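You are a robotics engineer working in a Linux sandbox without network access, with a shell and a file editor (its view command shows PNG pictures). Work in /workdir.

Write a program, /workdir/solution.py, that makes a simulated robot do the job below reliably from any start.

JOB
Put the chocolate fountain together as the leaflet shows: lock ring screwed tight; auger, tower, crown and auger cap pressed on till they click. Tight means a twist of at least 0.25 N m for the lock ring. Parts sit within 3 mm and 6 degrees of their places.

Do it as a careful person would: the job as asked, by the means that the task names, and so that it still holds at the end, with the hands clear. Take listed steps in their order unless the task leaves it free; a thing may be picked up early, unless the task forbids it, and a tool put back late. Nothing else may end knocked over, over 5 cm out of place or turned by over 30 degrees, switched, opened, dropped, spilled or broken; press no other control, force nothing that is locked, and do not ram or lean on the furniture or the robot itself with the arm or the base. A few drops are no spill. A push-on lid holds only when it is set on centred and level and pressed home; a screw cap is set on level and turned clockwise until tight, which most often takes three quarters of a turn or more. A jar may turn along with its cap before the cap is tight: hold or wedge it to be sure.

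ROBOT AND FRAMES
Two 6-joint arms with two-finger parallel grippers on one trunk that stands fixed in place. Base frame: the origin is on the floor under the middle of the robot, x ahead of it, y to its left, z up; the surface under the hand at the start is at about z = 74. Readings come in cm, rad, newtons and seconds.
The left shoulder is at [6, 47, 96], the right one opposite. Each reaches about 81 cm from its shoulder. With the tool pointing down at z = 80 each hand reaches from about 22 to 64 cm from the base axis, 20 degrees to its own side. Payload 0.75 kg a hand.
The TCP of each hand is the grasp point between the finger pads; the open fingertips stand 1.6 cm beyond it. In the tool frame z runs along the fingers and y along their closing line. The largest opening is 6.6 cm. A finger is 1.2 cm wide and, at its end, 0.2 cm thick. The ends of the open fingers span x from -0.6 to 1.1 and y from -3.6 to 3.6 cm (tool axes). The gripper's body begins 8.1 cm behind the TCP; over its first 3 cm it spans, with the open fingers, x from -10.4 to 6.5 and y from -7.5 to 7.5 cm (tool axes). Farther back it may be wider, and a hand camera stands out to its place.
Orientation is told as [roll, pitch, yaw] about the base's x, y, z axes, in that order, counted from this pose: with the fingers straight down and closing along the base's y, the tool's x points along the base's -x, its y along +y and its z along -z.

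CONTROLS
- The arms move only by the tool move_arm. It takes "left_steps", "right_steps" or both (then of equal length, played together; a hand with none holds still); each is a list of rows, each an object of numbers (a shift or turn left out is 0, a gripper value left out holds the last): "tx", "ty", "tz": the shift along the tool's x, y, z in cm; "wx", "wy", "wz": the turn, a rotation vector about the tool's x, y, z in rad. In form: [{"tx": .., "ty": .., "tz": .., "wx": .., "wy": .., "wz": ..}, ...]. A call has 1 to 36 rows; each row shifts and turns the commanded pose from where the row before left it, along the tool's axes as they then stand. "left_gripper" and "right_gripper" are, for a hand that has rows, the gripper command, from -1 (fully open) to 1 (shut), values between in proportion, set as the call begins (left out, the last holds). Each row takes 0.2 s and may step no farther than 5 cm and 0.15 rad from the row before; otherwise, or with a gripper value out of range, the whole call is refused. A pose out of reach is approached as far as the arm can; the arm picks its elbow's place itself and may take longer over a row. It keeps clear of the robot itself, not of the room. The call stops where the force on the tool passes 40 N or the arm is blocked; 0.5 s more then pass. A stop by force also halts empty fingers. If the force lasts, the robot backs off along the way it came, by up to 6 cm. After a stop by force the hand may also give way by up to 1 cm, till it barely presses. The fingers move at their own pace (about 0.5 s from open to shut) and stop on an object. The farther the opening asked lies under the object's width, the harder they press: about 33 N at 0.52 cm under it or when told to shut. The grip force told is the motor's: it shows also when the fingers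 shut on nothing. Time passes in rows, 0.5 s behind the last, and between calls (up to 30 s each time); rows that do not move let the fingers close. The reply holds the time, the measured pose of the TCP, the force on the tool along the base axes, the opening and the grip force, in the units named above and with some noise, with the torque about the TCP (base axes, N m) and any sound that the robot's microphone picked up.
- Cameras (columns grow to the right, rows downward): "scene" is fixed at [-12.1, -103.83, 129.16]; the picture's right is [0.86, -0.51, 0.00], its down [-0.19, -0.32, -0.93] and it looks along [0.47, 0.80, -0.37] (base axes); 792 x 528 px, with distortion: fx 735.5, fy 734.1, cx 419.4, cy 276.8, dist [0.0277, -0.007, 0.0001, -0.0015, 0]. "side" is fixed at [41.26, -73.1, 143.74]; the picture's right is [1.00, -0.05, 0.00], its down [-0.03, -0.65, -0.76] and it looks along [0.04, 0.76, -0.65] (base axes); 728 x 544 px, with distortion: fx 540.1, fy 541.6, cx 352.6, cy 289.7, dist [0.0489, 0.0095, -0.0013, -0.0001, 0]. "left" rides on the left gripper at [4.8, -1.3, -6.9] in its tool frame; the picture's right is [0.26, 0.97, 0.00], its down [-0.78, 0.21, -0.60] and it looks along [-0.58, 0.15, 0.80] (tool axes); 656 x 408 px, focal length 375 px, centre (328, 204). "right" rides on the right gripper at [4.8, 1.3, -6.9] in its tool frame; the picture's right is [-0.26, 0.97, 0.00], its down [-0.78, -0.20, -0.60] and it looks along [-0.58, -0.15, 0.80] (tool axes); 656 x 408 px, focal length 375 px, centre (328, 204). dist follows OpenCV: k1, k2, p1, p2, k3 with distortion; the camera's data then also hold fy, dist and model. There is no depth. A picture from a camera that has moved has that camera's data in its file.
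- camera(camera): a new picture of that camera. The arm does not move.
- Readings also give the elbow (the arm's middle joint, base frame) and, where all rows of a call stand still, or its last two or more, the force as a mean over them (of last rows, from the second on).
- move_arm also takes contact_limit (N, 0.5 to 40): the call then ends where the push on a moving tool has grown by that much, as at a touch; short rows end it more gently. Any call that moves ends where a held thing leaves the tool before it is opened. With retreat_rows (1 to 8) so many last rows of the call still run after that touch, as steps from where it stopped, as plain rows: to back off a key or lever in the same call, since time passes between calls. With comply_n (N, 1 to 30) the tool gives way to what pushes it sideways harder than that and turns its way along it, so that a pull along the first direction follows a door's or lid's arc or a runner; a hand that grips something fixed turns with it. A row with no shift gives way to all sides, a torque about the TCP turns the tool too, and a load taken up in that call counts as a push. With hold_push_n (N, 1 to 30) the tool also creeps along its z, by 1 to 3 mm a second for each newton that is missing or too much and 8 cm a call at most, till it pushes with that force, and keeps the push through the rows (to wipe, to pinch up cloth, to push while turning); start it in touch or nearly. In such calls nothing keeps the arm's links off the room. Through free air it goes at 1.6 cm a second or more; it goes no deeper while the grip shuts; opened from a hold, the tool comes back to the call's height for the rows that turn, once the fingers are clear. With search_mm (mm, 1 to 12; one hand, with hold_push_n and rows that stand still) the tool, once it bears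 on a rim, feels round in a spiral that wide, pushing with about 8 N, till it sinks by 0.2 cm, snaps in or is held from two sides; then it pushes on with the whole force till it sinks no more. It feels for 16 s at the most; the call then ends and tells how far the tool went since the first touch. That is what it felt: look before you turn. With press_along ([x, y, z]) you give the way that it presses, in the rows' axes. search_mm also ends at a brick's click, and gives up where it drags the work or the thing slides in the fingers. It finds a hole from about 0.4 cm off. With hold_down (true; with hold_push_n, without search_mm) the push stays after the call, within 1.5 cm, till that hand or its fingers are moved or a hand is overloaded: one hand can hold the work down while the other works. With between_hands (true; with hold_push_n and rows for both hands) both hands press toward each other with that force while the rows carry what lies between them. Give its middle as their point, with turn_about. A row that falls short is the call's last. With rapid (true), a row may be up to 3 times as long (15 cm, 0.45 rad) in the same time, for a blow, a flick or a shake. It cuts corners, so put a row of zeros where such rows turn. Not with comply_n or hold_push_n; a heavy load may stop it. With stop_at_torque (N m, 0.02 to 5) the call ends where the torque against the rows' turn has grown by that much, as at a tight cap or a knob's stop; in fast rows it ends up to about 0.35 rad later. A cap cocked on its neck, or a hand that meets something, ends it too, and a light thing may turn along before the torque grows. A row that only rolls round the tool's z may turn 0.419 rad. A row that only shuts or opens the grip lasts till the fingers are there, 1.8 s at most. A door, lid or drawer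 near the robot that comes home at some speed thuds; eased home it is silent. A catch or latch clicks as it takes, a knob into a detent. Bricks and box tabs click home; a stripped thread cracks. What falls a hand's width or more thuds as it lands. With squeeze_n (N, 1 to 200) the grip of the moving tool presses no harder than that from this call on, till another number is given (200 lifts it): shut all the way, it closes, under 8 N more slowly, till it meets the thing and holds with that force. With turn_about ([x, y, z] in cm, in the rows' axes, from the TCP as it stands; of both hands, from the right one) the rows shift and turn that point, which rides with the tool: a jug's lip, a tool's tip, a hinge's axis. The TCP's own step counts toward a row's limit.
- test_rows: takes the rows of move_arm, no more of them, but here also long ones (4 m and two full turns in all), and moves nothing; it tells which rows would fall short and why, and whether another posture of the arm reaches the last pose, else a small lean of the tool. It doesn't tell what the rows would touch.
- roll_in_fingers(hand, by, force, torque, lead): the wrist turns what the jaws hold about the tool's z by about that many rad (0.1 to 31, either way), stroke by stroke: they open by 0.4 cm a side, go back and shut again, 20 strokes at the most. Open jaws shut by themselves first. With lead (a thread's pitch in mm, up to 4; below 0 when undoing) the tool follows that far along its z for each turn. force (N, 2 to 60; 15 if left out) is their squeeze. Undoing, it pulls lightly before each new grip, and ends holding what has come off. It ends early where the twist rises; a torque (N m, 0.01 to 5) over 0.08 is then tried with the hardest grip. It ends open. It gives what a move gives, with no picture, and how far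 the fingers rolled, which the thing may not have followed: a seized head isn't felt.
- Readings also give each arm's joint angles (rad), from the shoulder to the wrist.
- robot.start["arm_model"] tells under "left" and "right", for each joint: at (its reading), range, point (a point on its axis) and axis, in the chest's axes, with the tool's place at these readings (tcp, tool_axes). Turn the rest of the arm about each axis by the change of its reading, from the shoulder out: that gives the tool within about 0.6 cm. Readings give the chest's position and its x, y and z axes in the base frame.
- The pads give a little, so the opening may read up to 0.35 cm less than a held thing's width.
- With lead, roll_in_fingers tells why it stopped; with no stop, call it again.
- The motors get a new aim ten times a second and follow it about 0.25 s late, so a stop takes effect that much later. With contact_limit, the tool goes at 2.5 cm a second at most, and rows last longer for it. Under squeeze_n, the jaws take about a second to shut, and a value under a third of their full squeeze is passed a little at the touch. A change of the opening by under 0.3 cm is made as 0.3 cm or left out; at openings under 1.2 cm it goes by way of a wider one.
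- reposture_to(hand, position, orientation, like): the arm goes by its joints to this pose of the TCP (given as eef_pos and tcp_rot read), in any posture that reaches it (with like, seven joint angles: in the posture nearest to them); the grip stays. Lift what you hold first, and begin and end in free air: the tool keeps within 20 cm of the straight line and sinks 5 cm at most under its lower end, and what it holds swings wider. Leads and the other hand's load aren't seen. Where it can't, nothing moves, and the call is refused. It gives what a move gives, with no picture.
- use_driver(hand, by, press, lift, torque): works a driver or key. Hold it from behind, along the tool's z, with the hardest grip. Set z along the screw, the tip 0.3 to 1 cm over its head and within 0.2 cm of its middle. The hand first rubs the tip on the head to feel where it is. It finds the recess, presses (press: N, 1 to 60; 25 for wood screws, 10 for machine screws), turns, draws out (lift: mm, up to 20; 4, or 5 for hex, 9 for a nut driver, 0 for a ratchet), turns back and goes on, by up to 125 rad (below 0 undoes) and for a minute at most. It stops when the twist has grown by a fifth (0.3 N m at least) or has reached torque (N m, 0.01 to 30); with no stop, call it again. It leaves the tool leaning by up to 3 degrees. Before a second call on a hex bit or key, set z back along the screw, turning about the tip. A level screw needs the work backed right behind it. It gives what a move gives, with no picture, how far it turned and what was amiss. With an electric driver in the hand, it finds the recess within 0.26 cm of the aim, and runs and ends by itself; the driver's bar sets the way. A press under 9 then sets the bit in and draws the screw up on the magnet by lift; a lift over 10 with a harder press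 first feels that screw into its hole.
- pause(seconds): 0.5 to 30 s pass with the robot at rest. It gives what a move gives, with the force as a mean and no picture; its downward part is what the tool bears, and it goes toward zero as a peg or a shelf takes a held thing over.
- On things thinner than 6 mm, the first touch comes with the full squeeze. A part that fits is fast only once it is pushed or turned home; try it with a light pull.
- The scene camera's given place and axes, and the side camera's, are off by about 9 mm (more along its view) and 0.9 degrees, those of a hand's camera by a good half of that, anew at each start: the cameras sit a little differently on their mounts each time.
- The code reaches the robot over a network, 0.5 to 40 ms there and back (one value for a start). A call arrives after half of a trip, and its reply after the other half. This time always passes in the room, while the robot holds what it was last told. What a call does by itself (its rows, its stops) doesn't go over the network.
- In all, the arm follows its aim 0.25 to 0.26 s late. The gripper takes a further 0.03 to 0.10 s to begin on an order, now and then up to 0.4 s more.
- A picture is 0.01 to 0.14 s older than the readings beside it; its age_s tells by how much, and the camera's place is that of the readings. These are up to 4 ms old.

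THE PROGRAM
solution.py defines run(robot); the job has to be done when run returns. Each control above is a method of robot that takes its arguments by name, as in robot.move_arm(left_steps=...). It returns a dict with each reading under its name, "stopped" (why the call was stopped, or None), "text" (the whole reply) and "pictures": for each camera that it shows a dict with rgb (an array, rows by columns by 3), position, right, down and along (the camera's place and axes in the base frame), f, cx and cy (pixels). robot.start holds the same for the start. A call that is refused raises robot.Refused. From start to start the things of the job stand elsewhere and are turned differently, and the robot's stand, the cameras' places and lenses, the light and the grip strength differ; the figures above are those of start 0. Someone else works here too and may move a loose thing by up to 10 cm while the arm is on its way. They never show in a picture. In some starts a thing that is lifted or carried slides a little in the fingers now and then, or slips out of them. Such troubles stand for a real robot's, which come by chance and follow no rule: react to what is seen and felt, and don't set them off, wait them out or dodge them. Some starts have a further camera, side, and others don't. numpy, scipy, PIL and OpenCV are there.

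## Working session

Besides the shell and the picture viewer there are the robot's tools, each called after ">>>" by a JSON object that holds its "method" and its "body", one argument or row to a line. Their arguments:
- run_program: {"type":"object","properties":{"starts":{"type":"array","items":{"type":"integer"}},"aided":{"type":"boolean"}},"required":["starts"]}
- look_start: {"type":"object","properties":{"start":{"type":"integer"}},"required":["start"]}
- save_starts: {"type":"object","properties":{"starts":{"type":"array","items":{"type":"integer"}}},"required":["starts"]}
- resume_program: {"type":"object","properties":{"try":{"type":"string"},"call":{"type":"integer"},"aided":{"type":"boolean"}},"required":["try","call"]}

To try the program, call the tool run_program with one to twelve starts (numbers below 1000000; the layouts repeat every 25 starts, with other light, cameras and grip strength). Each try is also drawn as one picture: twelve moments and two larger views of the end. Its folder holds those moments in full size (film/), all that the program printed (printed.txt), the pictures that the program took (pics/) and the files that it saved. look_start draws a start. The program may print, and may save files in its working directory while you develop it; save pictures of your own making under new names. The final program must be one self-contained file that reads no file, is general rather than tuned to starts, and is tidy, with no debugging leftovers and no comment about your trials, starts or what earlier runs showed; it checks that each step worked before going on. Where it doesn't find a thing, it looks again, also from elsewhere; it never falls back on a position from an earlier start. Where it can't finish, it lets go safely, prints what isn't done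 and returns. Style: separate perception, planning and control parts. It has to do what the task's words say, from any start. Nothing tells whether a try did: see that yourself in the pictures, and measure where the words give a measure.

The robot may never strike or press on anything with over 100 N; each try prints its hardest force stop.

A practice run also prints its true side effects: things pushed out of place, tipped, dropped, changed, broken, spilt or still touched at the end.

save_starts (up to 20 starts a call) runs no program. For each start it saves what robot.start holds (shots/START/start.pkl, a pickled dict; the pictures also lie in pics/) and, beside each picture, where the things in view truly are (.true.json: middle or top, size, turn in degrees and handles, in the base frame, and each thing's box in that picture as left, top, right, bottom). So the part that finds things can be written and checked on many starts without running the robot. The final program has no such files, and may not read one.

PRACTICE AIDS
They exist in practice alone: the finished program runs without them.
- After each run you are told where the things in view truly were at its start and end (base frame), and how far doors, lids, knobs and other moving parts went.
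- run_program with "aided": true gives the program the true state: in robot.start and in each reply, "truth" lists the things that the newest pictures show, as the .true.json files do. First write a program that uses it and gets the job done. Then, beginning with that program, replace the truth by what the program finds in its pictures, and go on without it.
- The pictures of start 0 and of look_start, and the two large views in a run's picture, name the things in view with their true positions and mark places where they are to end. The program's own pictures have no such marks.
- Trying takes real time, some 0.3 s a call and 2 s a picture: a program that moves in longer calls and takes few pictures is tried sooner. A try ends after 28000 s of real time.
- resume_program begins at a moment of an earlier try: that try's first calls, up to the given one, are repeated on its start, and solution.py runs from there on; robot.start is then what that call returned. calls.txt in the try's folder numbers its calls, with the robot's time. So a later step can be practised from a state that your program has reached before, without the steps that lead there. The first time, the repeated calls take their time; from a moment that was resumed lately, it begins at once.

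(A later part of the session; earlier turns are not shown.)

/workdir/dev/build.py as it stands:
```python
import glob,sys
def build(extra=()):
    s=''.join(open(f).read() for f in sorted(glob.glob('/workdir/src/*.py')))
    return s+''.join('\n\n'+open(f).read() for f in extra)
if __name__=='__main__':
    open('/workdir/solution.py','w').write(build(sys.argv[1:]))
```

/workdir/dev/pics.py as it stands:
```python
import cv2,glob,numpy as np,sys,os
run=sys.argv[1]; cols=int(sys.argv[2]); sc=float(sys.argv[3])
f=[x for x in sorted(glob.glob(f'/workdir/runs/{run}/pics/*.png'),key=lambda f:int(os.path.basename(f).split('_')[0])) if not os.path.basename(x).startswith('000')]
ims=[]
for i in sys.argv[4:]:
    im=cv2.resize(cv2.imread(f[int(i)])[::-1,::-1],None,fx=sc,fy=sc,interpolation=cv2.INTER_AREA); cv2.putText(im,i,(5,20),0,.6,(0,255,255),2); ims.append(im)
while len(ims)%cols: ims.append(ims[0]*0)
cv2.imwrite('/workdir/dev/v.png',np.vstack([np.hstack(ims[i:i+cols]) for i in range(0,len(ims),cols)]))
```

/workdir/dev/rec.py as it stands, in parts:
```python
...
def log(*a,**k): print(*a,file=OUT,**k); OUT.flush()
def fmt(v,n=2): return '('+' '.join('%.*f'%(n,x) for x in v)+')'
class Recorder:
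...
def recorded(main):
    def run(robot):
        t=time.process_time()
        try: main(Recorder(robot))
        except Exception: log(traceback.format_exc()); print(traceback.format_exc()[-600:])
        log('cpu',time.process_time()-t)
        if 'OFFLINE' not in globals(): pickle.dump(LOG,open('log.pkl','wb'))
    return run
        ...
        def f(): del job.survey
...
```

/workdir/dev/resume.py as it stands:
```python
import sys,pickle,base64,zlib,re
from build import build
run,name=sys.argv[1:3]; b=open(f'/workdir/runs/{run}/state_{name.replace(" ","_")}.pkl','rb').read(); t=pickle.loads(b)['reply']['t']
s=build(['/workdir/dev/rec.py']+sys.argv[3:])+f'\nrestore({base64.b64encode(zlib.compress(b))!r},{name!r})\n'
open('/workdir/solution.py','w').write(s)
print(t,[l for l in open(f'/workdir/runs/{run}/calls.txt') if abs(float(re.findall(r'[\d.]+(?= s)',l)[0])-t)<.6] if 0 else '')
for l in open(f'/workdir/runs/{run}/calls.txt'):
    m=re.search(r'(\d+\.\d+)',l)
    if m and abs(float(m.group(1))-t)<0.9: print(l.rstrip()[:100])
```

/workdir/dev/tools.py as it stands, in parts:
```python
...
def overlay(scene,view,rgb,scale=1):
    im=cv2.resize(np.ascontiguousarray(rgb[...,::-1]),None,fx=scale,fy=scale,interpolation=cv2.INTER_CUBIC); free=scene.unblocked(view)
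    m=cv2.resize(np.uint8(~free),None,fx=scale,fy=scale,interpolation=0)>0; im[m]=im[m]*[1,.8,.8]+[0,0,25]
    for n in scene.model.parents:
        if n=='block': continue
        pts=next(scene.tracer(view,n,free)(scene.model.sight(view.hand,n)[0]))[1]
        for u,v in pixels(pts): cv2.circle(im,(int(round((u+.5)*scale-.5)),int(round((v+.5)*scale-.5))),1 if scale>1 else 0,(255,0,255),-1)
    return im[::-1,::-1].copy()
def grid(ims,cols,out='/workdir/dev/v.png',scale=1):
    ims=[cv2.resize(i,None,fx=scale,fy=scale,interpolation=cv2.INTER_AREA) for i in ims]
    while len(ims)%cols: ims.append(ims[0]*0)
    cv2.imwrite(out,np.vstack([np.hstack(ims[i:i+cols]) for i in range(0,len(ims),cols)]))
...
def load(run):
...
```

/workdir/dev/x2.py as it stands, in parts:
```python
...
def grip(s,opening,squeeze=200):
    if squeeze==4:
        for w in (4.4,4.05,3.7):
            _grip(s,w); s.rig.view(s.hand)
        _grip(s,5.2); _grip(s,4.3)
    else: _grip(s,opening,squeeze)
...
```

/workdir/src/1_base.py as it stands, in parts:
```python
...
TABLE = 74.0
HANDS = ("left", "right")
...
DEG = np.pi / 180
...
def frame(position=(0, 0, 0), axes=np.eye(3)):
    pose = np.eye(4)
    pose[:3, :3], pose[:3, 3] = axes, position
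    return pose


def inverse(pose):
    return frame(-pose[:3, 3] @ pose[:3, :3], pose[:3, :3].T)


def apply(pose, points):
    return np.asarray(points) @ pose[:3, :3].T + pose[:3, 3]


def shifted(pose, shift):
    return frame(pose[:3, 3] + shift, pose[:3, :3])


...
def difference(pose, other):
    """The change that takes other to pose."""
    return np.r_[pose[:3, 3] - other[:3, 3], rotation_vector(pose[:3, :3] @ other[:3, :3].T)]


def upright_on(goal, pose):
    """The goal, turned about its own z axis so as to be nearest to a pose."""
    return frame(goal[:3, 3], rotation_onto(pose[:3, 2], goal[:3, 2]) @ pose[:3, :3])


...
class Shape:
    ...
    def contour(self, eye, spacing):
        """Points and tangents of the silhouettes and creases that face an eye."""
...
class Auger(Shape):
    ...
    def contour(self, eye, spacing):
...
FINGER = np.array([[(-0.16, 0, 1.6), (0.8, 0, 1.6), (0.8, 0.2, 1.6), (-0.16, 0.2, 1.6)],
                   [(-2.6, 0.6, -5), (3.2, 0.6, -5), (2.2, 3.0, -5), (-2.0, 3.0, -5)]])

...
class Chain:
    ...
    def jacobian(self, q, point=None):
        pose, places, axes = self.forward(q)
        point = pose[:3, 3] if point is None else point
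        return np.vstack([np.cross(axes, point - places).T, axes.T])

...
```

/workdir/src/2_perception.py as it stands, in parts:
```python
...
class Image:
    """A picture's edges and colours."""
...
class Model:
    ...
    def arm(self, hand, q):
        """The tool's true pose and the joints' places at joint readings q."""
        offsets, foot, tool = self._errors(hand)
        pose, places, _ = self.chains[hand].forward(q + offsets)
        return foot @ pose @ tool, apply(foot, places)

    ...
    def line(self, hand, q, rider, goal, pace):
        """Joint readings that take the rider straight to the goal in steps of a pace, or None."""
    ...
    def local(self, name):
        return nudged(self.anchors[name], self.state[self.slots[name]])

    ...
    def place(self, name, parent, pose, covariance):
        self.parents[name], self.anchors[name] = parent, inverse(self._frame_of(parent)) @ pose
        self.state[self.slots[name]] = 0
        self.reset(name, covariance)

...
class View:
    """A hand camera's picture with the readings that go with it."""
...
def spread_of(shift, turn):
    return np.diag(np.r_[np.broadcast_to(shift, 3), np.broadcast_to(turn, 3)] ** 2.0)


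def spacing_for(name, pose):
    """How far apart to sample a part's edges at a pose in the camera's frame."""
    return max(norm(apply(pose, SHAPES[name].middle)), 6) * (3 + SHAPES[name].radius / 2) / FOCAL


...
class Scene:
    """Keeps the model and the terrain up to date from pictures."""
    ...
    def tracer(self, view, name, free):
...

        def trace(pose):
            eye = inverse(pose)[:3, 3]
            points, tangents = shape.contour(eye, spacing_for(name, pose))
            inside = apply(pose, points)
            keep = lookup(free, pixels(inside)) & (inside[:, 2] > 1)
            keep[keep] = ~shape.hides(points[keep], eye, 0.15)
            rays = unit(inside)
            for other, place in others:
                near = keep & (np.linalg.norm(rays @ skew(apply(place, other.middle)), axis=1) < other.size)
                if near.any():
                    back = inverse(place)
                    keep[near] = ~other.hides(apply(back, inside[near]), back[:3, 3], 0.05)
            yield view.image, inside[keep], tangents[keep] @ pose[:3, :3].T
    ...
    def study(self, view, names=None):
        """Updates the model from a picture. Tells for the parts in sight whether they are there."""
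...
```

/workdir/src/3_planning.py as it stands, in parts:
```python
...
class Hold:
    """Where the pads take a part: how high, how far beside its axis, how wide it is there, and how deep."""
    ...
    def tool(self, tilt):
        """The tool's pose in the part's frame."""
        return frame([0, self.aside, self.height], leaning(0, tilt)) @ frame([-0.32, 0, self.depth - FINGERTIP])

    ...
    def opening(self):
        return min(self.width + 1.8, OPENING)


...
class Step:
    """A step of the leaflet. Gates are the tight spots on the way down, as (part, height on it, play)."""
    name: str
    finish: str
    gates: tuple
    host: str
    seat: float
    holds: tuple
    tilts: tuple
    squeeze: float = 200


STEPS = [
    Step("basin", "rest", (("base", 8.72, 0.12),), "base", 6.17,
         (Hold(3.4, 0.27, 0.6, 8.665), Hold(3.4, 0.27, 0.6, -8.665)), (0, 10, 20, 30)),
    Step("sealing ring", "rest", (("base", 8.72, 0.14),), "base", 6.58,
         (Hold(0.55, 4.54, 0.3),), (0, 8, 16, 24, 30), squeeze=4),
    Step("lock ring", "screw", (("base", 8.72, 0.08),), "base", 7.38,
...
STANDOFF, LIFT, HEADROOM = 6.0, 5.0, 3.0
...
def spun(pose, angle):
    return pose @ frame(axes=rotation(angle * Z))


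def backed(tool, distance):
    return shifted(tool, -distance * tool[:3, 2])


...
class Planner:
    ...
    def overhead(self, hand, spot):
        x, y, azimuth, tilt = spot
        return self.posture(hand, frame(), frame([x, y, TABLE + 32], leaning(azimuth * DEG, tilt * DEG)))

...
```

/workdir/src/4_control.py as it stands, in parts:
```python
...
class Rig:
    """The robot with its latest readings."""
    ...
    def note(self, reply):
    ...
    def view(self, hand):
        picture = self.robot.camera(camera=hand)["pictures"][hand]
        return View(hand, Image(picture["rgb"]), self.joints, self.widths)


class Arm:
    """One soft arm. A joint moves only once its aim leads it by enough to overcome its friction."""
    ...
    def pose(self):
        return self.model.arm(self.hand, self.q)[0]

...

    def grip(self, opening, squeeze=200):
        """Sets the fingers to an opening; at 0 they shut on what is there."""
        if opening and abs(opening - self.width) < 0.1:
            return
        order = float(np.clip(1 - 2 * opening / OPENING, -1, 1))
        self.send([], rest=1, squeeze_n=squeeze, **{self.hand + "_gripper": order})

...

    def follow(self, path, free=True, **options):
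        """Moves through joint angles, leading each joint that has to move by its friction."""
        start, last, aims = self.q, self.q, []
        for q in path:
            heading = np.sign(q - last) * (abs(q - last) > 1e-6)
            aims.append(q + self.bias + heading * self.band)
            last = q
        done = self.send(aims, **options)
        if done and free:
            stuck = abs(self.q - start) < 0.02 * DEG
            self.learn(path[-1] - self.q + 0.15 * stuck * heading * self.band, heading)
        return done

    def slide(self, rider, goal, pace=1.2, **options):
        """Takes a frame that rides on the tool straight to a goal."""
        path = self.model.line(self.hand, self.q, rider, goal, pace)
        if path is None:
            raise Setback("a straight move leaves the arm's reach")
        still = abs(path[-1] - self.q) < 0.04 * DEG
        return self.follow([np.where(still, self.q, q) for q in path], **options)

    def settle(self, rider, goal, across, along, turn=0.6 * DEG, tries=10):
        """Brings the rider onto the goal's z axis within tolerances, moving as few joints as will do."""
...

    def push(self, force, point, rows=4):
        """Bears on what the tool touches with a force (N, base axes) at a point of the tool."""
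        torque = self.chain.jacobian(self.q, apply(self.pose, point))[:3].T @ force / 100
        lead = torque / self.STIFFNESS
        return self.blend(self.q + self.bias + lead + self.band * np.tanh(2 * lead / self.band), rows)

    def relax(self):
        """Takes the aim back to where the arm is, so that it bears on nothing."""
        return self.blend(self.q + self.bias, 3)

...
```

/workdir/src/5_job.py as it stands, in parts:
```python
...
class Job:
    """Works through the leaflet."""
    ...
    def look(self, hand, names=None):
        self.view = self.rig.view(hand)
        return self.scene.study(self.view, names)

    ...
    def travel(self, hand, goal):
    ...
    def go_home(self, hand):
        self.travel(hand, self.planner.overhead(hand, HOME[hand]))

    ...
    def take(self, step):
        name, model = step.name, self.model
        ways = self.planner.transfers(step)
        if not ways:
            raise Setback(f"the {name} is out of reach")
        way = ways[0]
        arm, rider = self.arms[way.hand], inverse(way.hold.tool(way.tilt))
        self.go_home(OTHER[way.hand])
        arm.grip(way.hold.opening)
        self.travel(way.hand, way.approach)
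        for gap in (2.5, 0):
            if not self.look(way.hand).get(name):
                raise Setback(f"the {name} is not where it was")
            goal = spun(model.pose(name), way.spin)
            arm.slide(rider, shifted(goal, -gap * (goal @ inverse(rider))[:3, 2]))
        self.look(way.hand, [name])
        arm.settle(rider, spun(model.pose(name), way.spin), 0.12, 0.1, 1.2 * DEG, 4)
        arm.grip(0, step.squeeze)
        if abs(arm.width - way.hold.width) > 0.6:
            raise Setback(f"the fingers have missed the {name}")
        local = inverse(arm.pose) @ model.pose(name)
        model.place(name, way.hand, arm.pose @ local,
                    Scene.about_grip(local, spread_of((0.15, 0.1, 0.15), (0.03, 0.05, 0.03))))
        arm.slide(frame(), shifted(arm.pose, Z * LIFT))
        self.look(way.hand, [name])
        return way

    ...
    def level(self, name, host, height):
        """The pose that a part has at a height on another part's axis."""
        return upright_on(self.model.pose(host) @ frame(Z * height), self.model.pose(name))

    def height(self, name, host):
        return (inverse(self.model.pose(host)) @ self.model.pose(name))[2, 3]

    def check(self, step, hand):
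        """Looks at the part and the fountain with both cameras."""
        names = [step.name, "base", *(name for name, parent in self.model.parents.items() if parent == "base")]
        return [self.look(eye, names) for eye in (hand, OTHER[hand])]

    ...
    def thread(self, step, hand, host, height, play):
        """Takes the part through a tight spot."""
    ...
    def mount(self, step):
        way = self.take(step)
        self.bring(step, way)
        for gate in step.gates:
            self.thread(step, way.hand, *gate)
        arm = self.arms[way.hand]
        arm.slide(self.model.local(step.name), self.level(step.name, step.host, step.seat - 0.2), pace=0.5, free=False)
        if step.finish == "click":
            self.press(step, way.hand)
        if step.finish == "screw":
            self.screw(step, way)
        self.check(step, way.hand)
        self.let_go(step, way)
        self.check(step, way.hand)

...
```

View /workdir/dev/v.png

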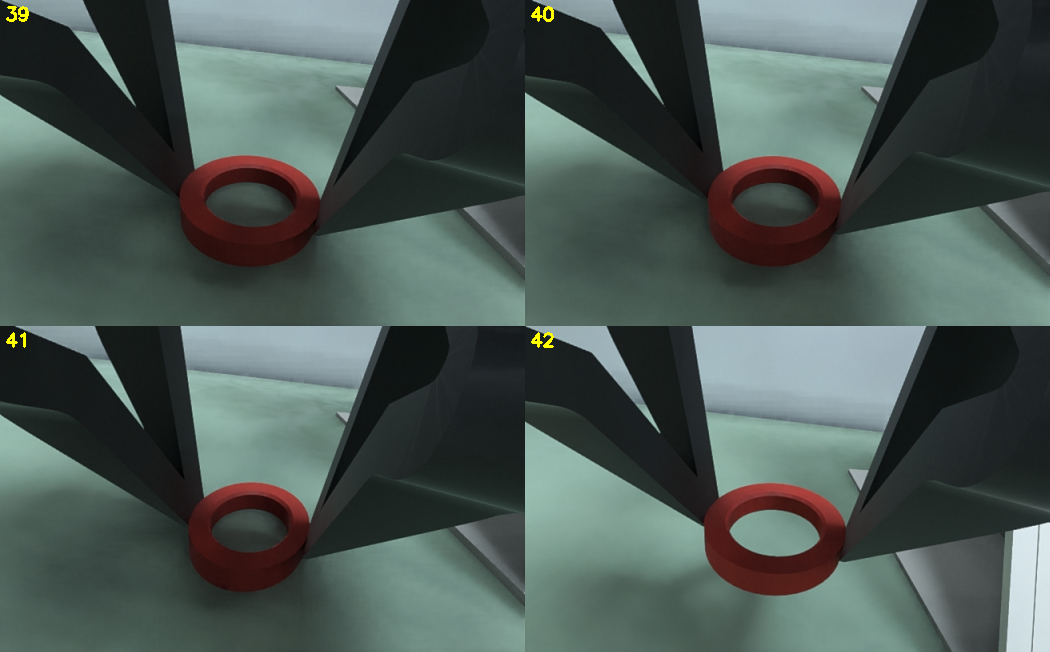

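```bash
cd /workdir/dev; cat > x3.py <<'EOF'
def main(robot):
    job=Job(robot); m=job.model; arm=job.arms['left']; name='sealing ring'
    job.go_home('right')
    _grip=Arm.grip
    for hold,w,sq in ((Hold(0.5,3.9,0.35),3.85,200),(Hold(0.55,0.7,0.3,1.935),0,200)):
        step=Step(name,'rest',STEPS[1].gates,'base',6.58,(hold,),(0,8,16,24,30))
        if w: object.__setattr__(hold,'width',4.4)
        Arm.grip=lambda s,o,squeeze=200: _grip(s,o or w,sq)
        way=job.take(step); q0=arm.q; p0=arm.pose
        for k in range(2):
            job.travel('left',job.planner.overhead('left',(40,25,-30,10))); job.look('left',[name]); log(fmt(m.local(name)[:3,3]))
            job.travel('left',q0); robot.pause(seconds=8); job.look('left',[name]); log(fmt(m.local(name)[:3,3]))
        arm.slide(frame(),shifted(p0,-Z*LIFT)); pose=m.pose(name); arm.grip(hold.opening); m.place(name,None,frame([*pose[:2,3],TABLE]),spread_of((.4,.4,.01),.002))
        arm.slide(frame(),backed(arm.pose,6)); job.look('left',[name])
run=recorded(main)
EOF
python resume.py 011_start0 "sealing ring" x3.py
```

```text
89.8 
89 89.8 s move_arm
90 89.9 s camera
91 90.0 s camera
```

>>> {"method": "resume_program", "body": {
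  "try": "011_start0",
  "call": 91,
  "aided": true
}}

```text
start 0: the program ran to its end; ended at 169 s after 51 calls; force stops 0; side effects: none; picture: runs/012_start0/film.png
truly, at the start (base frame, cm): fountain base middle [46.5, 5.0, 79.0], turned -90.0 degrees; fountain basin middle [39.7, 26.5, 76.0], turned -85.0 degrees; sealing ring middle [65.2, 22.1, 74.4], turned 129.0 degrees; large tier middle [36.8, -15.9, 75.8], turned 98.0 degrees; medium tier middle [52.9, -12.1, 75.5], turned -83.0 degrees; small tier middle [33.9, -33.1, 75.3], turned -45.0 degrees; lock ring middle [47.6, 48.0, 74.7], turned -170.0 degrees; auger middle [61.3, 36.9, 82.8], turned 74.0 degrees; fountain tower middle [46.5, -34.2, 76.2], turned -166.0 degrees; fountain crown middle [65.4, -32.5, 75.3], turned -178.0 degrees; auger cap middle [53.7, 20.4, 74.9], turned 37.0 degrees; auger block middle [61.3, 36.9, 74.9], turned -106.0 degrees
truly, at the end (base frame, cm): fountain base middle [46.5, 5.0, 79.0], turned -90.0 degrees; fountain basin middle [46.5, 5.0, 82.2], turned -102.0 degrees; sealing ring middle [65.8, 22.0, 74.4], turned 129.0 degrees; large tier middle [36.8, -15.9, 75.8], turned 98.0 degrees; medium tier middle [52.9, -12.1, 75.5], turned -83.0 degrees; small tier middle [33.9, -33.1, 75.3], turned -45.0 degrees; lock ring middle [47.6, 48.0, 74.7], turned -170.0 degrees; auger middle [61.3, 36.9, 82.8], turned 74.0 degrees; fountain tower middle [46.5, -34.2, 76.2], turned -166.0 degrees; fountain crown middle [65.4, -32.5, 75.3], turned -178.0 degrees; auger cap middle [53.7, 20.4, 74.9], turned 37.0 degrees; auger block middle [61.3, 36.9, 74.9], turned -106.0 degrees; fountain leaflet middle [73.8, -5.9, 87.3], turned -85.0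 degrees; basket slat middle [43.5, -45.7, 76.4], turned 0.0 degrees; basket slat middle [43.5, -48.9, 76.4], turned 0.0 degrees; basket slat middle [43.5, -52.1, 76.4], turned 0.0 degrees
```

```bash
cd /workdir/runs/012_start0; grep -v "repo r" log.txt | cut -c1-150 | tail -56; ls pics | head -4; python /workdir/dev/pics.py 012_start0 3 0.7 3 4 7 12 13 16
```

```text
  #10 t=99.4 move l1 (65.06 22.32 75.94) F(4 -2 0) T-0.06 w 6.23 0.0
    settled True (-0.07 0.09 -0.08) (-0.1 0.5) q (23 58 57 -3 40 12)
  #11 t=100.3 move l1 (65.15 22.57 75.92) F(-3 -0 2) T-0.01 w 3.89 1.7
  #12 t=101.9 move l5 (65.42 22.50 81.03) F(1 -1 -4) T0.04 w 3.89 0.9
  #13 P3 l sealing ring:0.51/276 NOT ['sealing ring']
    took left tilt 24 cost 0.7 local (0.10 -0.17 0.02 -6.28 0.42 -13.62)
  #14 t=104.1 repo l0 (39.92 25.05 106.79) F(6 -3 2) T0.05 w 3.89 1.8
  #15 P4 l sealing ring:0.42/286 NOT ['sealing ring']
(0.63 -0.17 1.73)
  #16 t=106.1 repo l0 (65.22 22.84 80.15) F(-10 5 2) T-0.04 w 3.89 2.1
  #17 t=114.6 paus r0 (28.57 -39.69 105.96) F(5 2 2) T0.08 w 6.61 0.1
  #18 P5 l sealing ring:0.55/276 NOT ['sealing ring']
(0.63 -0.17 1.73)
  #19 t=116.7 repo l0 (40.10 24.98 106.30) F(7 -3 0) T0.03 w 3.89 1.9
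  #20 P6 l sealing ring:0.49/282 NOT ['sealing ring']
(0.63 -0.17 1.73)
  #21 t=118.9 repo l0 (65.37 22.63 80.76) F(-11 4 2) T-0.06 w 3.89 1.5
  #22 t=127.4 paus r0 (28.57 -39.69 105.96) F(4 2 2) T0.06 w 6.61 0.0
  #23 P7 l sealing ring:0.55/275 NOT ['sealing ring']
(0.63 -0.17 1.73)
  #24 t=128.8 move l4 (65.45 22.37 76.01) F(-10 5 2) T-0.01 w 3.89 1.7
  #25 t=129.8 move l1 (65.60 22.43 76.07) F(-6 3 3) T-0.01 w 6.17 0.1
  #26 t=131.5 move l6 (62.94 23.21 80.68) F(10 -4 -3) T-0.06 w 6.17 0.1
  #27 P8 l sealing ring:0.81/224 
== take sealing ring
  #28 t=133.0 move l1 (62.92 23.31 80.69) F(8 -3 -2) T-0.03 w 2.48 0.1
  #29 t=134.1 repo l0 (62.79 24.17 81.25) F(-2 2 -3) T-0.05 w 2.48 0.0
  #30 P9 l sealing ring:0.82/211 
  #31 t=135.3 move l3 (64.22 24.15 78.31) F(-10 3 2) T0.05 w 2.48 0.1
  #32 P10 l sealing ring:0.89/239 
  #33 t=136.6 move l3 (65.36 24.21 75.83) F(-11 4 2) T0.03 w 2.48 0.0
  #34 P11 l sealing ring:0.94/264 
    settled True (-0.06 0.08 0.06) (0.1 -0.0) q (24 59 56 -12 44 32)
  #35 t=137.6 move l1 (65.38 24.21 75.84) F(-11 4 2) T0.04 w 0.76 32.9
  #36 t=139.2 move l5 (65.24 24.34 80.25) F(1 -1 -4) T0.03 w 0.76 32.7
  #37 P12 l sealing ring:0.91/206 
    took left tilt 24 cost 3.5 local (0.08 0.09 -0.12 -0.03 -0.68 0.30)
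  #38 t=141.4 repo l0 (39.99 25.21 106.88) F(7 -3 2) T0.05 w 0.76 33.2
  #39 P13 l sealing ring:0.90/206 
(0.62 -1.85 1.69)
  #40 t=143.5 repo l0 (65.10 24.56 80.12) F(-10 4 1) T0.00 w 0.76 32.6
  #41 t=152.1 paus r0 (28.57 -39.69 105.96) F(5 1 2) T0.07 w 6.61 0.1
  #42 P14 l sealing ring:0.88/206 
(0.62 -1.85 1.68)
  #43 t=154.2 repo l0 (40.02 25.06 106.38) F(6 -4 2) T0.04 w 0.76 32.9
  #44 P15 l sealing ring:0.91/206 
(0.62 -1.85 1.68)
  #45 t=156.3 repo l0 (65.07 24.51 79.87) F(-10 4 1) T-0.06 w 0.76 32.7
  #46 t=164.9 paus r0 (28.56 -39.70 105.96) F(4 2 2) T0.10 w 6.61 0.0
  #47 P16 l sealing ring:0.89/206 
(0.62 -1.85 1.68)
  #48 t=166.3 move l4 (65.64 24.21 75.81) F(1 1 3) T-0.01 w 0.76 32.5
  #49 t=167.2 move l1 (65.63 24.06 75.82) F(-0 1 3) T-0.01 w 2.56 0.0
  #50 t=169.0 move l6 (62.92 24.13 80.39) F(10 -5 -3) T-0.03 w 2.56 0.1
  #51 P17 l sealing ring:0.85/208 
cpu 5.282673023999999
104_right.json
104_right.png
110_left.json
110_left.png
```

View /workdir/dev/v.png

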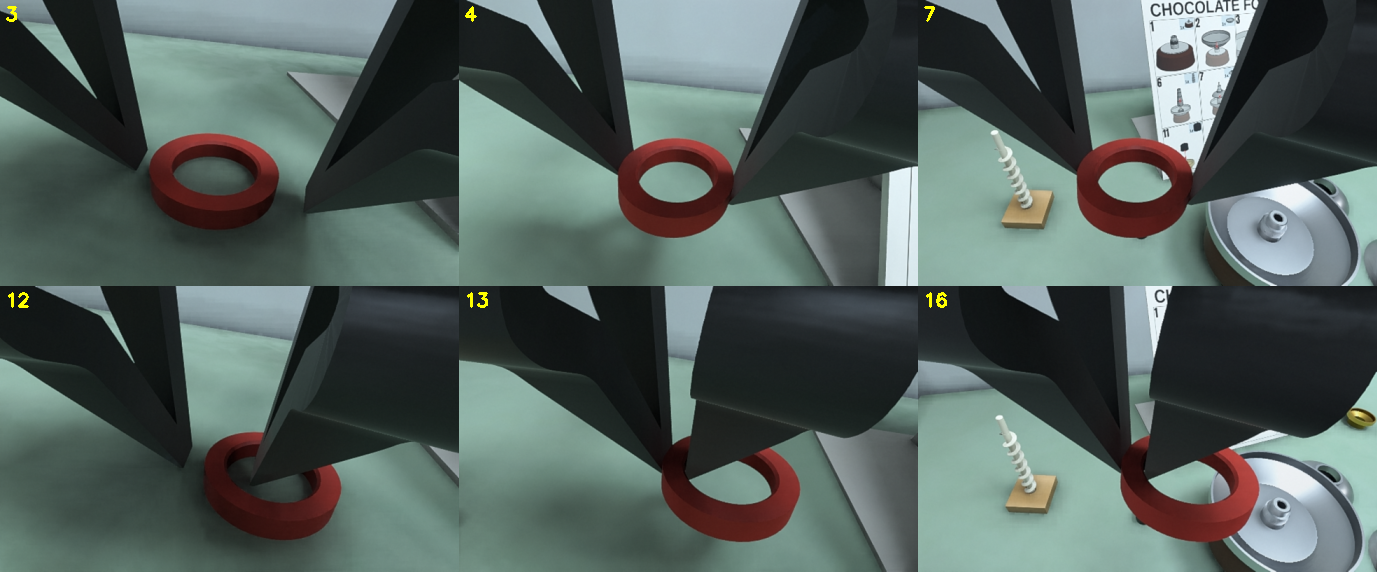

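```bash
cd /workdir; python - <<'EOF'
s=open('src/2_perception.py').read()
s=s.replace('''
        def trace(pose):
            eye = inverse(pose)[:3, 3]
            points, tangents = shape.contour(eye, spacing_for(name, pose))
            inside = apply(pose, points)
''','''        squash, holder = np.eye(4), self.model.parents.get(name)
        if name == "sealing ring" and holder in HANDS:
            across = self.model.local(name)[1, :3]
            squash[:3, :3] -= max(0.0, 1 - view.widths[holder] / (2 * shape.radius)) * np.outer(across, across)

        def trace(pose):
            pose = pose @ squash
            eye = np.linalg.inv(pose)[:3, 3]
            points, tangents = shape.contour(eye, spacing_for(name, pose))
            inside = apply(pose, points)
''')
open('src/2_perception.py','w').write(s)
EOF
cd dev; cat > s1.py <<'EOF'
from tools import *
run='012_start0'; st=pickle.load(open(f'/workdir/runs/011_start0/state_sealing_ring.pkl','rb'))
L=pickle.load(open(f'/workdir/runs/{run}/log.pkl','rb')); files=sorted(glob.glob(f'/workdir/runs/{run}/pics/*_left.png'))
rig=Rig(type('R',(),{'start':st['start']})()); vars(rig.model).update(st['model']); m=rig.model; sc=rig.scene
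Scene.report=lambda s,v,n,f: print(n,'%.2f'%f.quality,f.count,apply(m.mounts['left'],f.pose[:3,3]))
i=0; ims=[]
for n,k,r in L[1:]:
    if n!='camera': rig.note(r); continue
    rgb=cv2.imread(files[i])[...,::-1].copy(); v=View('left',Image(rgb),rig.joints,rig.widths)
    if i in(3,12): p=m.pose('sealing ring'); m.place('sealing ring','left',shifted(p,Z*5),spread_of(.3,.03))
    if i==8: p=m.pose('sealing ring'); m.place('sealing ring',None,frame([65.6,22,74]),spread_of((.6,.6,.01),.001))
    print(i,rig.widths['left'],end=' '); sc.study(v,['sealing ring'])
    if i in(2,4,11,13): ims.append(overlay(sc,v,rgb))
    i+=1
grid(ims,2)
EOF
python s1.py
```

```text
0 6.23 sealing ring 0.78 222 [0.56 0.1  7.6 ]
1 6.23 sealing ring 0.79 276 [0.28 0.42 4.18]
2 6.23 sealing ring 0.82 337 [0.4  0.19 1.8 ]
3 3.89 sealing ring 0.82 300 [ 0.64 -0.01  1.71]
4 3.89 sealing ring 0.83 300 [ 0.64 -0.    1.71]
5 3.89 sealing ring 0.82 299 [ 0.64 -0.    1.69]
6 3.89 sealing ring 0.82 299 [0.64 0.   1.7 ]
7 3.89 sealing ring 0.81 299 [0.64 0.   1.68]
8 6.17 sealing ring 0.81 224 [ 0.23 -0.17  7.1 ]
9 2.48 sealing ring 0.80 211 [ 0.43 -1.8   7.66]
10 2.48 sealing ring 0.87 239 [ 0.57 -1.8   4.47]
11 2.48 sealing ring 0.92 264 [ 0.58 -1.86  1.73]
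12 0.76 sealing ring 0.23 239 [ 0.48 -2.83  1.24]
13 0.76 sealing ring 0.30 258 [ 0.47 -2.92  1.39]
14 0.76 sealing ring 0.26 266 [ 0.55 -2.95  1.07]
15 0.76 sealing ring 0.29 256 [ 0.51 -2.87  1.27]
16 0.76 sealing ring 0.22 251 [ 0.43 -2.91  1.42]
17 2.56 sealing ring 0.27 237 [ 1.07 -2.01  2.16]
```

View /workdir/dev/v.png

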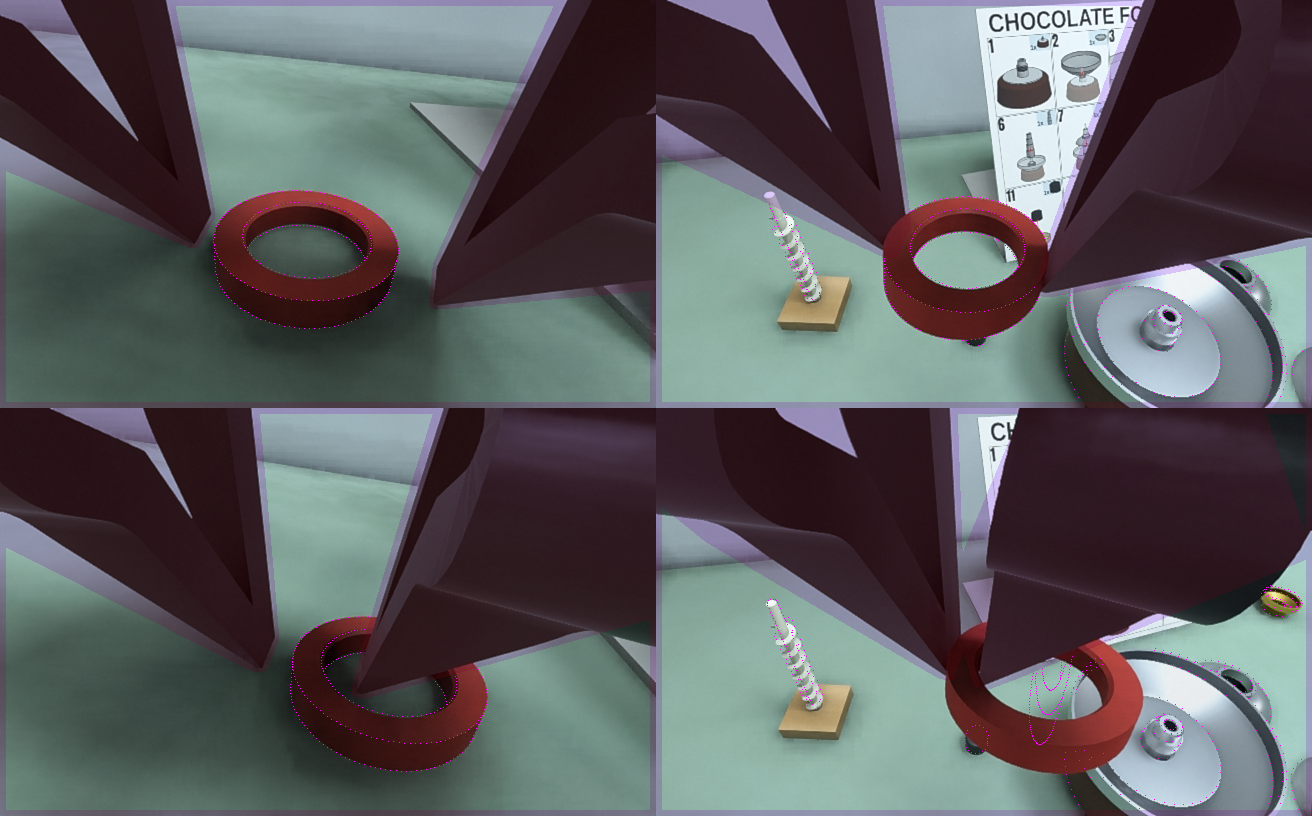

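```bash
cd /workdir; python - <<'EOF'
s=open('src/1_base.py').read()
s=s.replace("(3.2, 0.6, -5), (2.2, 3.0, -5)","(3.2, 0.6, -5), (2.9, 3.0, -5)")
open('src/1_base.py','w').write(s)
s=open('src/3_planning.py').read()
s=s.replace("    squeeze: float = 200\n","    shut: float = 0.0\n").replace("(Hold(0.55, 4.54, 0.3),), (0, 8, 16, 24, 30), squeeze=4)","(Hold(0.5, 4.4, 0.35),), (0, 8, 16, 24, 30), shut=3.85)")
s=s.replace("self.width + 1.8","self.width + 2.0")
open('src/3_planning.py','w').write(s)
s=open('src/4_control.py').read()
s=s.replace("def grip(self, opening, squeeze=200):","def grip(self, opening):").replace("rest=1, squeeze_n=squeeze, ","rest=1, ")
s=s.replace('''    def follow(self, path, free=True, **options):
        """Moves through joint angles, leading each joint that has to move by its friction."""
        start, last, aims = self.q, self.q, []
        for q in path:
            heading = np.sign(q - last) * (abs(q - last) > 1e-6)
            aims.append(q + self.bias + heading * self.band)''','''    def follow(self, path, free=True, lead=0.0, **options):
        """Moves through joint angles, leading each joint that has to move by its friction."""
        start, last, aims = self.q, self.q, []
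        for q in path:
            heading = np.sign(q - last) * (abs(q - last) > 1e-6)
            aims.append(q + self.bias + heading * self.band + lead)''')
s=s.replace('''    def push(self, force, point, rows=4):
        """Bears on what the tool touches with a force (N, base axes) at a point of the tool."""
        torque = self.chain.jacobian(self.q, apply(self.pose, point))[:3].T @ force / 100
        lead = torque / self.STIFFNESS
''','''    def lead(self, force, point):
        """How far the joints' aims have to lead for a force (N, base axes) at a point of the tool."""
        return self.chain.jacobian(self.q, apply(self.pose, point))[:3].T @ force / 100 / self.STIFFNESS

    def push(self, force, point, rows=4):
        """Bears on what the tool touches."""
        lead = self.lead(force, point)
''')
open('src/4_control.py','w').write(s)
s=open('src/5_job.py').read()
s=s.replace("arm.grip(0, step.squeeze)","arm.grip(step.shut)")
s=s.replace('''        for gate in step.gates:
            self.thread(step, way.hand, *gate)
        arm = self.arms[way.hand]
''','''        arm = self.arms[way.hand]
        if step.shut:
            arm.slide(self.model.local(step.name), self.level(step.name, "base", 9.2), pace=0.6)
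            arm.grip(way.hold.width)
        for gate in step.gates:
            self.thread(step, way.hand, *gate)
''')
open('src/5_job.py','w').write(s)
EOF
cd dev; cat > x2.py <<'EOF'
STEPS[3:]=[]
def screw(job,step,way):
    m=job.model; arm=job.arms[way.hand]; name=step.name; total=0
    for stroke in range(9):
        for piece in range(3):
            rider=m.local(name); goal=job.level(name,'base',job.height(name,'base'))
            path=m.line(way.hand,arm.q,rider,spun(goal,-25*DEG),1.5)
            if path is None: break
            p0=arm.pose
            arm.follow(path,free=False,lead=arm.lead(-Z*4,rider[:3,3])); total+=difference(arm.pose,p0)[5]
            log('    turned %.0f'%np.degrees(total),'z %.2f'%job.height(name,'base'),fmt(job.rig.reply[way.hand+'_wrist_torque']),'q',fmt(np.degrees(arm.q),0))
            if abs(job.rig.reply[way.hand+'_wrist_torque'][2])>0.7: arm.relax(); return
        arm.relax(); job.check(step,way.hand)
        rider=m.local(name); goal=job.level(name,'base',job.height(name,'base'))
        arm.grip(6.0); arm.slide(rider,spun(goal,75*DEG),pace=2.5); arm.settle(rider,goal,.1,.1,1*DEG,3); arm.grip(0)
        m.place(name,way.hand,upright_on(goal,arm.pose@rider),spread_of(.05,.01))
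Job.screw=screw
run=recorded(run)
EOF
python resume.py 011_start0 "sealing ring" x2.py
```

```text
89.8 
89 89.8 s move_arm
90 89.9 s camera
91 90.0 s camera
```

>>> {"method": "resume_program", "body": {
  "try": "011_start0",
  "call": 91,
  "aided": true
}}

```text
start 0: the program ran to its end; ended at 299 s after 201 calls; force stops 0; side effects: none; picture: runs/013_start0/film.png
truly, at the start (base frame, cm): fountain base middle [46.5, 5.0, 79.0], turned -90.0 degrees; fountain basin middle [39.7, 26.5, 76.0], turned -85.0 degrees; sealing ring middle [65.2, 22.1, 74.4], turned 129.0 degrees; large tier middle [36.8, -15.9, 75.8], turned 98.0 degrees; medium tier middle [52.9, -12.1, 75.5], turned -83.0 degrees; small tier middle [33.9, -33.1, 75.3], turned -45.0 degrees; lock ring middle [47.6, 48.0, 74.7], turned -170.0 degrees; auger middle [61.3, 36.9, 82.8], turned 74.0 degrees; fountain tower middle [46.5, -34.2, 76.2], turned -166.0 degrees; fountain crown middle [65.4, -32.5, 75.3], turned -178.0 degrees; auger cap middle [53.7, 20.4, 74.9], turned 37.0 degrees; auger block middle [61.3, 36.9, 74.9], turned -106.0 degrees
truly, at the end (base frame, cm): fountain base middle [46.4, 5.1, 79.0], turned -90.0 degrees; fountain basin middle [46.4, 5.0, 82.2], turned -102.0 degrees; large tier middle [36.8, -15.9, 75.8], turned 98.0 degrees; medium tier middle [52.9, -12.1, 75.5], turned -83.0 degrees; small tier middle [33.9, -33.1, 75.3], turned -45.0 degrees; lock ring middle [46.4, 5.1, 82.3], turned -168.0 degrees; auger middle [61.3, 36.9, 82.8], turned 74.0 degrees; fountain tower middle [46.5, -34.2, 76.2], turned -166.0 degrees; fountain crown middle [65.4, -32.5, 75.3], turned -178.0 degrees; auger cap middle [53.7, 20.4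, 74.9], turned 37.0 degrees; fountain leaflet middle [73.8, -5.9, 87.3], turned -85.0 degrees; basket slat middle [43.5, -45.7, 76.4], turned 0.0 degrees; auger block middle [61.3, 36.9, 74.9], turned -106.0 degrees; basket slat middle [43.5, -48.9, 76.4], turned 0.0 degrees; slat block middle [43.5, -50.5, 74.9], turned -90.0 degrees; basket slat middle [43.5, -52.1, 76.4], turned 0.0 degrees
```

```bash
cd /workdir/runs/013_start0; sed -n '/== thread seal/,/== mount lock/p' log.txt | cut -c1-160; sed -n '/== thread lock/,$p' log.txt | grep -v " P[0-9]" | cut -c1-150 | awk 'NR<42 || /turned|>|heard/'
```

```text
== thread sealing ring left base 8.72 0.14
  #36 t=125.8 move l1 (46.50 5.29 85.50) F(7 -7 -4) T0.02 w 4.41 33.5
  #37 P10 l base:0.89/83 basin:0.76/230 sealing ring:0.74/277 (disturbed) 
  #38 P11 r base:0.86/36 basin:0.88/259 sealing ring:0.86/50 
    > sealing ring mid(-0.05 -0.01 9.05) foot(-0.06 -0.00) lean(1.5 -1.4) TRUE(0.0 0.0 9.0) tilt 2 yaw 97.0 baseyaw -90.0
  #39 t=126.9 move l1 (46.60 5.30 85.61) F(7 -7 -3) T-0.06 w 4.41 33.5
  #40 t=127.6 move l1 (46.43 5.52 85.25) F(6 -4 -1) T-0.05 w 4.41 32.9
  #41 t=128.3 move l1 (46.45 5.38 85.47) F(1 -0 -4) T0.04 w 4.41 32.9
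  #42 t=129.1 move l1 (46.56 5.23 85.56) F(2 -3 -1) T0.04 w 4.41 32.7
  #43 t=129.9 move l1 (46.67 5.35 85.53) F(4 -5 -0) T-0.04 w 4.41 32.8
  #44 t=130.6 move l1 (46.51 5.38 85.41) F(4 -2 -1) T-0.10 w 4.41 33.1
    settled True (0.05 -0.01 0.10) (-0.0 -0.1) q (45 36 81 5 36 -6)
  #45 P12 l base:0.94/80 basin:0.70/227 sealing ring:0.73/277 
  #46 P13 r base:0.94/33 basin:0.88/258 sealing ring:0.93/56 
    > sealing ring mid(-0.00 0.01 8.97) foot(-0.00 0.02) lean(0.1 -0.2) TRUE(0.0 0.0 8.9) tilt 0 yaw 97.0 baseyaw -90.0
    settled True (0.03 -0.01 0.10) (-0.1 -0.2) q (45 36 81 5 36 -6)
  #47 t=132.3 move l4 (46.45 5.46 84.44) F(0 -1 4) T-0.05 w 4.41 32.9
  #48 P14 l base:0.82/100 basin:0.72/217 sealing ring:0.83/207 
  #49 P15 r base:0.97/29 basin:0.86/246 sealing ring:0.87/46 
    > sealing ring mid(-0.05 0.08 8.03) foot(-0.05 0.08) lean(-0.1 -0.1) TRUE(0.0 0.1 8.0) tilt 0 yaw 97.0 baseyaw -90.0
  #50 t=134.1 move l4 (46.48 5.44 83.05) F(-5 4 5) T0.00 w 4.41 32.9
  #51 P16 l base:0.86/118 basin:0.85/225 sealing ring:0.90/181 
  #52 P17 r base:0.97/29 basin:0.87/229 
    > sealing ring mid(-0.07 0.08 6.68) foot(-0.07 0.08) lean(-0.1 -0.2) TRUE(0.0 0.1 6.6) tilt 0 yaw 97.0 baseyaw -90.0
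== let_go sealing ring
  #53 t=135.3 move l1 (46.42 5.42 82.71) F(1 -2 2) T0.02 w 6.41 0.0
  #54 t=136.9 move l5 (44.55 7.39 88.17) F(6 -6 -2) T-0.02 w 6.41 0.1
  #55 P18 l base:0.74/84 basin:0.82/332 sealing ring:0.82/148 
  #56 P19 r base:0.87/77 basin:0.88/287 
    > sealing ring mid(-0.02 0.08 6.69) foot(-0.01 0.07) lean(-0.6 0.9) TRUE(0.0 0.1 6.6) tilt 0 yaw 97.0 baseyaw -90.0
== mount lock ring
== thread lock ring left base 8.72 0.08
  #82 t=165.9 move l3 (46.56 4.75 85.24) F(-0 -1 3) T0.02 w 4.82 33.2
    > lock ring mid(-0.04 -0.07 9.07) foot(-0.04 -0.07) lean(-0.0 -0.0) TRUE(0.0 -0.1 9.1) tilt 0 yaw 143.0 baseyaw -90.0
  #85 t=167.0 move l1 (46.63 4.85 85.09) F(5 -5 0) T-0.05 w 4.82 32.9
    settled True (0.01 -0.03 0.15) (0.0 0.1) q (45 48 55 2 68 -0)
    > lock ring mid(-0.00 0.00 8.90) foot(-0.00 0.00) lean(0.0 0.0) TRUE(0.0 0.0 8.9) tilt 0 yaw 144.0 baseyaw -90.0
  #88 t=168.1 move l1 (46.60 4.93 85.07) F(9 -10 -1) T0.05 w 4.82 33.2
  #89 t=168.9 move l1 (46.65 4.80 85.09) F(2 -3 -3) T0.03 w 4.82 33.2
  #90 t=169.6 move l1 (46.66 4.81 85.37) F(5 -6 -3) T0.08 w 4.82 32.5
  #91 t=170.3 move l1 (46.54 4.94 85.32) F(-4 5 -1) T0.04 w 4.82 32.8
  #92 t=171.1 move l1 (46.67 4.85 85.45) F(-4 4 -1) T0.03 w 4.82 33.0
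  #93 t=171.8 move l1 (46.69 4.81 85.17) F(-8 7 -0) T-0.11 w 4.82 33.1
  #94 t=172.6 move l1 (46.65 4.88 85.30) F(-6 5 -1) T-0.06 w 4.82 33.0
  #95 t=173.3 move l1 (46.71 4.69 85.32) F(4 -5 0) T-0.06 w 4.82 32.9
  #96 t=174.2 move l1 (46.75 4.85 85.15) F(4 -5 -1) T0.03 w 4.82 32.9
  #97 t=175.0 move l1 (46.59 4.82 85.14) F(-2 1 -1) T-0.05 w 4.82 32.5
    settled False (0.03 0.05 0.12) (0.1 -0.2) q (45 48 55 2 69 -0)
  #98 t=176.3 move l4 (46.66 4.85 84.29) F(0 -0 2) T0.05 w 4.82 32.2
    > lock ring mid(0.04 -0.02 8.11) foot(0.04 -0.02) lean(-0.0 -0.0) TRUE(0.0 0.0 8.1) tilt 0 yaw 144.0 baseyaw -90.0
  #101 t=177.7 move l2 (46.67 4.85 84.13) F(0 0 12) T0.06 w 4.82 33.0
  #102 t=179.4 move l6 (46.56 4.78 84.17) F(-4 3 3) T0.08 w 4.82 33.5
    turned -25 z 7.96 (0.18 -0.12 0.08) q (44 50 54 6 69 -28)
  #103 t=181.2 move l6 (46.48 4.74 84.17) F(-11 10 2) T0.14 w 4.82 33.2
    turned -50 z 7.93 (-0.21 -0.46 0.14) q (43 52 50 9 73 -54)
  #104 t=182.9 move l6 (46.35 4.78 84.18) F(-9 7 3) T0.15 w 4.82 33.2
    turned -75 z 7.92 (-0.19 -0.11 0.15) q (43 55 44 10 79 -79)
  #105 t=184.1 move l3 (46.34 4.78 84.19) F(-6 4 -1) T-0.08 w 4.82 32.7
    > lock ring mid(0.01 -0.03 7.94) foot(0.01 -0.02) lean(-0.3 -0.5) TRUE(0.0 0.0 8.0) tilt 0 yaw 69.0 baseyaw -90.0
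  #108 t=185.5 move l1 (46.34 4.79 84.19) F(-5 4 -1) T-0.01 w 6.01 0.0
  #109 t=188.2 move l11 (46.79 5.09 83.99) F(9 -8 -2) T-0.05 w 6.01 0.1
  #110 t=189.0 move l1 (46.82 5.02 84.05) F(-2 2 -2) T0.05 w 6.01 0.1
  #111 t=189.7 move l1 (46.73 4.74 84.26) F(-3 4 -1) T-0.02 w 6.01 0.0
  #112 t=190.4 move l1 (46.61 4.82 84.20) F(5 -6 -0) T0.05 w 6.01 0.0
    settled False (-0.00 0.06 -0.08) (-0.1 0.1) q (45 49 56 2 67 -1)
  #113 t=191.9 move l1 (46.62 4.86 84.20) F(-2 1 0) T0.04 w 4.88 33.0
  #114 t=193.6 move l6 (46.56 4.77 84.22) F(-6 6 4) T0.13 w 4.88 32.8
    turned -100 z 7.92 (-0.08 0.24 0.13) q (44 49 55 6 68 -27)
  #115 t=195.6 move l6 (46.44 4.73 84.21) F(-8 6 2) T0.09 w 4.88 33.0
    turned -124 z 7.88 (-0.05 -0.04 0.09) q (43 51 51 9 73 -53)
  #116 t=197.4 move l6 (46.34 4.78 84.21) F(-9 7 4) T0.09 w 4.88 32.7
    turned -150 z 7.86 (-0.24 -0.22 0.09) q (43 54 45 10 78 -79)
    > lock ring mid(0.01 -0.03 7.90) foot(0.01 -0.03) lean(-0.2 -0.2) TRUE(0.0 0.0 7.9) tilt 0 yaw -5.0 baseyaw -90.0
    turned -174 z 7.90 (0.02 0.18 0.09) q (44 49 54 6 69 -26)
    turned -199 z 7.88 (-0.11 -0.28 0.12) q (43 51 51 9 72 -53)
    turned -224 z 7.85 (-0.13 -0.19 0.13) q (43 54 46 10 78 -78)
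    > lock ring mid(0.01 -0.03 7.86) foot(0.01 -0.03) lean(-0.1 -0.2) TRUE(0.0 0.0 7.9) tilt 0 yaw -80.0 baseyaw -90.0
    turned -249 z 7.84 (-0.15 -0.19 0.16) q (44 50 53 6 70 -27)
    turned -274 z 7.84 (-0.18 -0.04 0.12) q (43 52 50 8 74 -53)
    turned -299 z 7.84 (0.19 0.41 0.10) q (43 55 45 9 79 -78)
    > lock ring mid(0.01 -0.03 7.82) foot(0.01 -0.03) lean(-0.1 -0.1) TRUE(0.0 0.0 7.8) tilt 0 yaw -155.0 baseyaw -90.0
    turned -323 z 7.78 (-0.18 -0.05 0.08) q (44 50 54 6 68 -26)
    turned -348 z 7.77 (-0.22 -0.06 0.13) q (43 52 51 9 72 -52)
    turned -373 z 7.74 (-0.25 -0.41 0.13) q (43 54 46 10 78 -78)
    > lock ring mid(0.01 -0.03 7.78) foot(0.01 -0.03) lean(-0.1 -0.2) TRUE(0.0 0.0 7.8) tilt 0 yaw 131.0 baseyaw -90.0
    turned -398 z 7.76 (0.01 -0.07 0.11) q (44 50 54 6 68 -26)
    turned -423 z 7.76 (-0.11 -0.06 0.11) q (43 52 51 9 72 -52)
    turned -448 z 7.72 (-0.26 -0.45 0.10) q (43 55 44 10 78 -77)
    > lock ring mid(0.01 -0.03 7.74) foot(0.01 -0.03) lean(-0.0 -0.3) TRUE(0.0 0.0 7.7) tilt 0 yaw 56.0 baseyaw -90.0
    turned -473 z 7.73 (-0.21 -0.16 0.09) q (44 51 53 6 69 -25)
    turned -498 z 7.71 (-0.19 -0.28 0.10) q (43 52 50 9 73 -52)
    turned -523 z 7.68 (-0.35 -0.59 0.13) q (43 55 44 10 78 -77)
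    > lock ring mid(0.01 -0.03 7.71) foot(0.01 -0.02) lean(0.0 -0.5) TRUE(0.0 0.0 7.7) tilt 0 yaw -19.0 baseyaw -90.0
    turned -548 z 7.69 (0.04 0.26 0.09) q (44 50 54 6 68 -25)
    turned -572 z 7.68 (0.08 0.29 0.07) q (43 52 51 9 72 -51)
    turned -597 z 7.67 (0.10 -0.22 0.12) q (43 55 45 10 78 -76)
    > lock ring mid(0.01 -0.03 7.67) foot(0.01 -0.02) lean(-0.1 -0.6) TRUE(0.0 0.0 7.7) tilt 0 yaw -93.0 baseyaw -90.0
    turned -622 z 7.66 (-0.12 -0.02 0.09) q (44 50 54 6 68 -24)
    turned -647 z 7.64 (-0.07 -0.02 0.13) q (43 52 51 9 71 -50)
    turned -672 z 7.61 (-0.19 -0.27 0.10) q (43 55 45 10 77 -75)
    > lock ring mid(0.00 -0.02 7.63) foot(0.01 -0.02) lean(-0.1 -0.5) TRUE(0.0 0.0 7.6) tilt 0 yaw -168.0 baseyaw -90.0
    > lock ring mid(0.01 -0.02 7.63) foot(0.01 -0.01) lean(-0.1 -0.2) TRUE(0.1 0.0 7.6) tilt 0 yaw -168.0 baseyaw -90.0
    > lock ring mid(-0.00 -0.01 7.62) foot(-0.01 -0.01) lean(0.0 -0.1) TRUE(0.0 0.0 7.6) tilt 0 yaw -168.0 baseyaw -90.0
```

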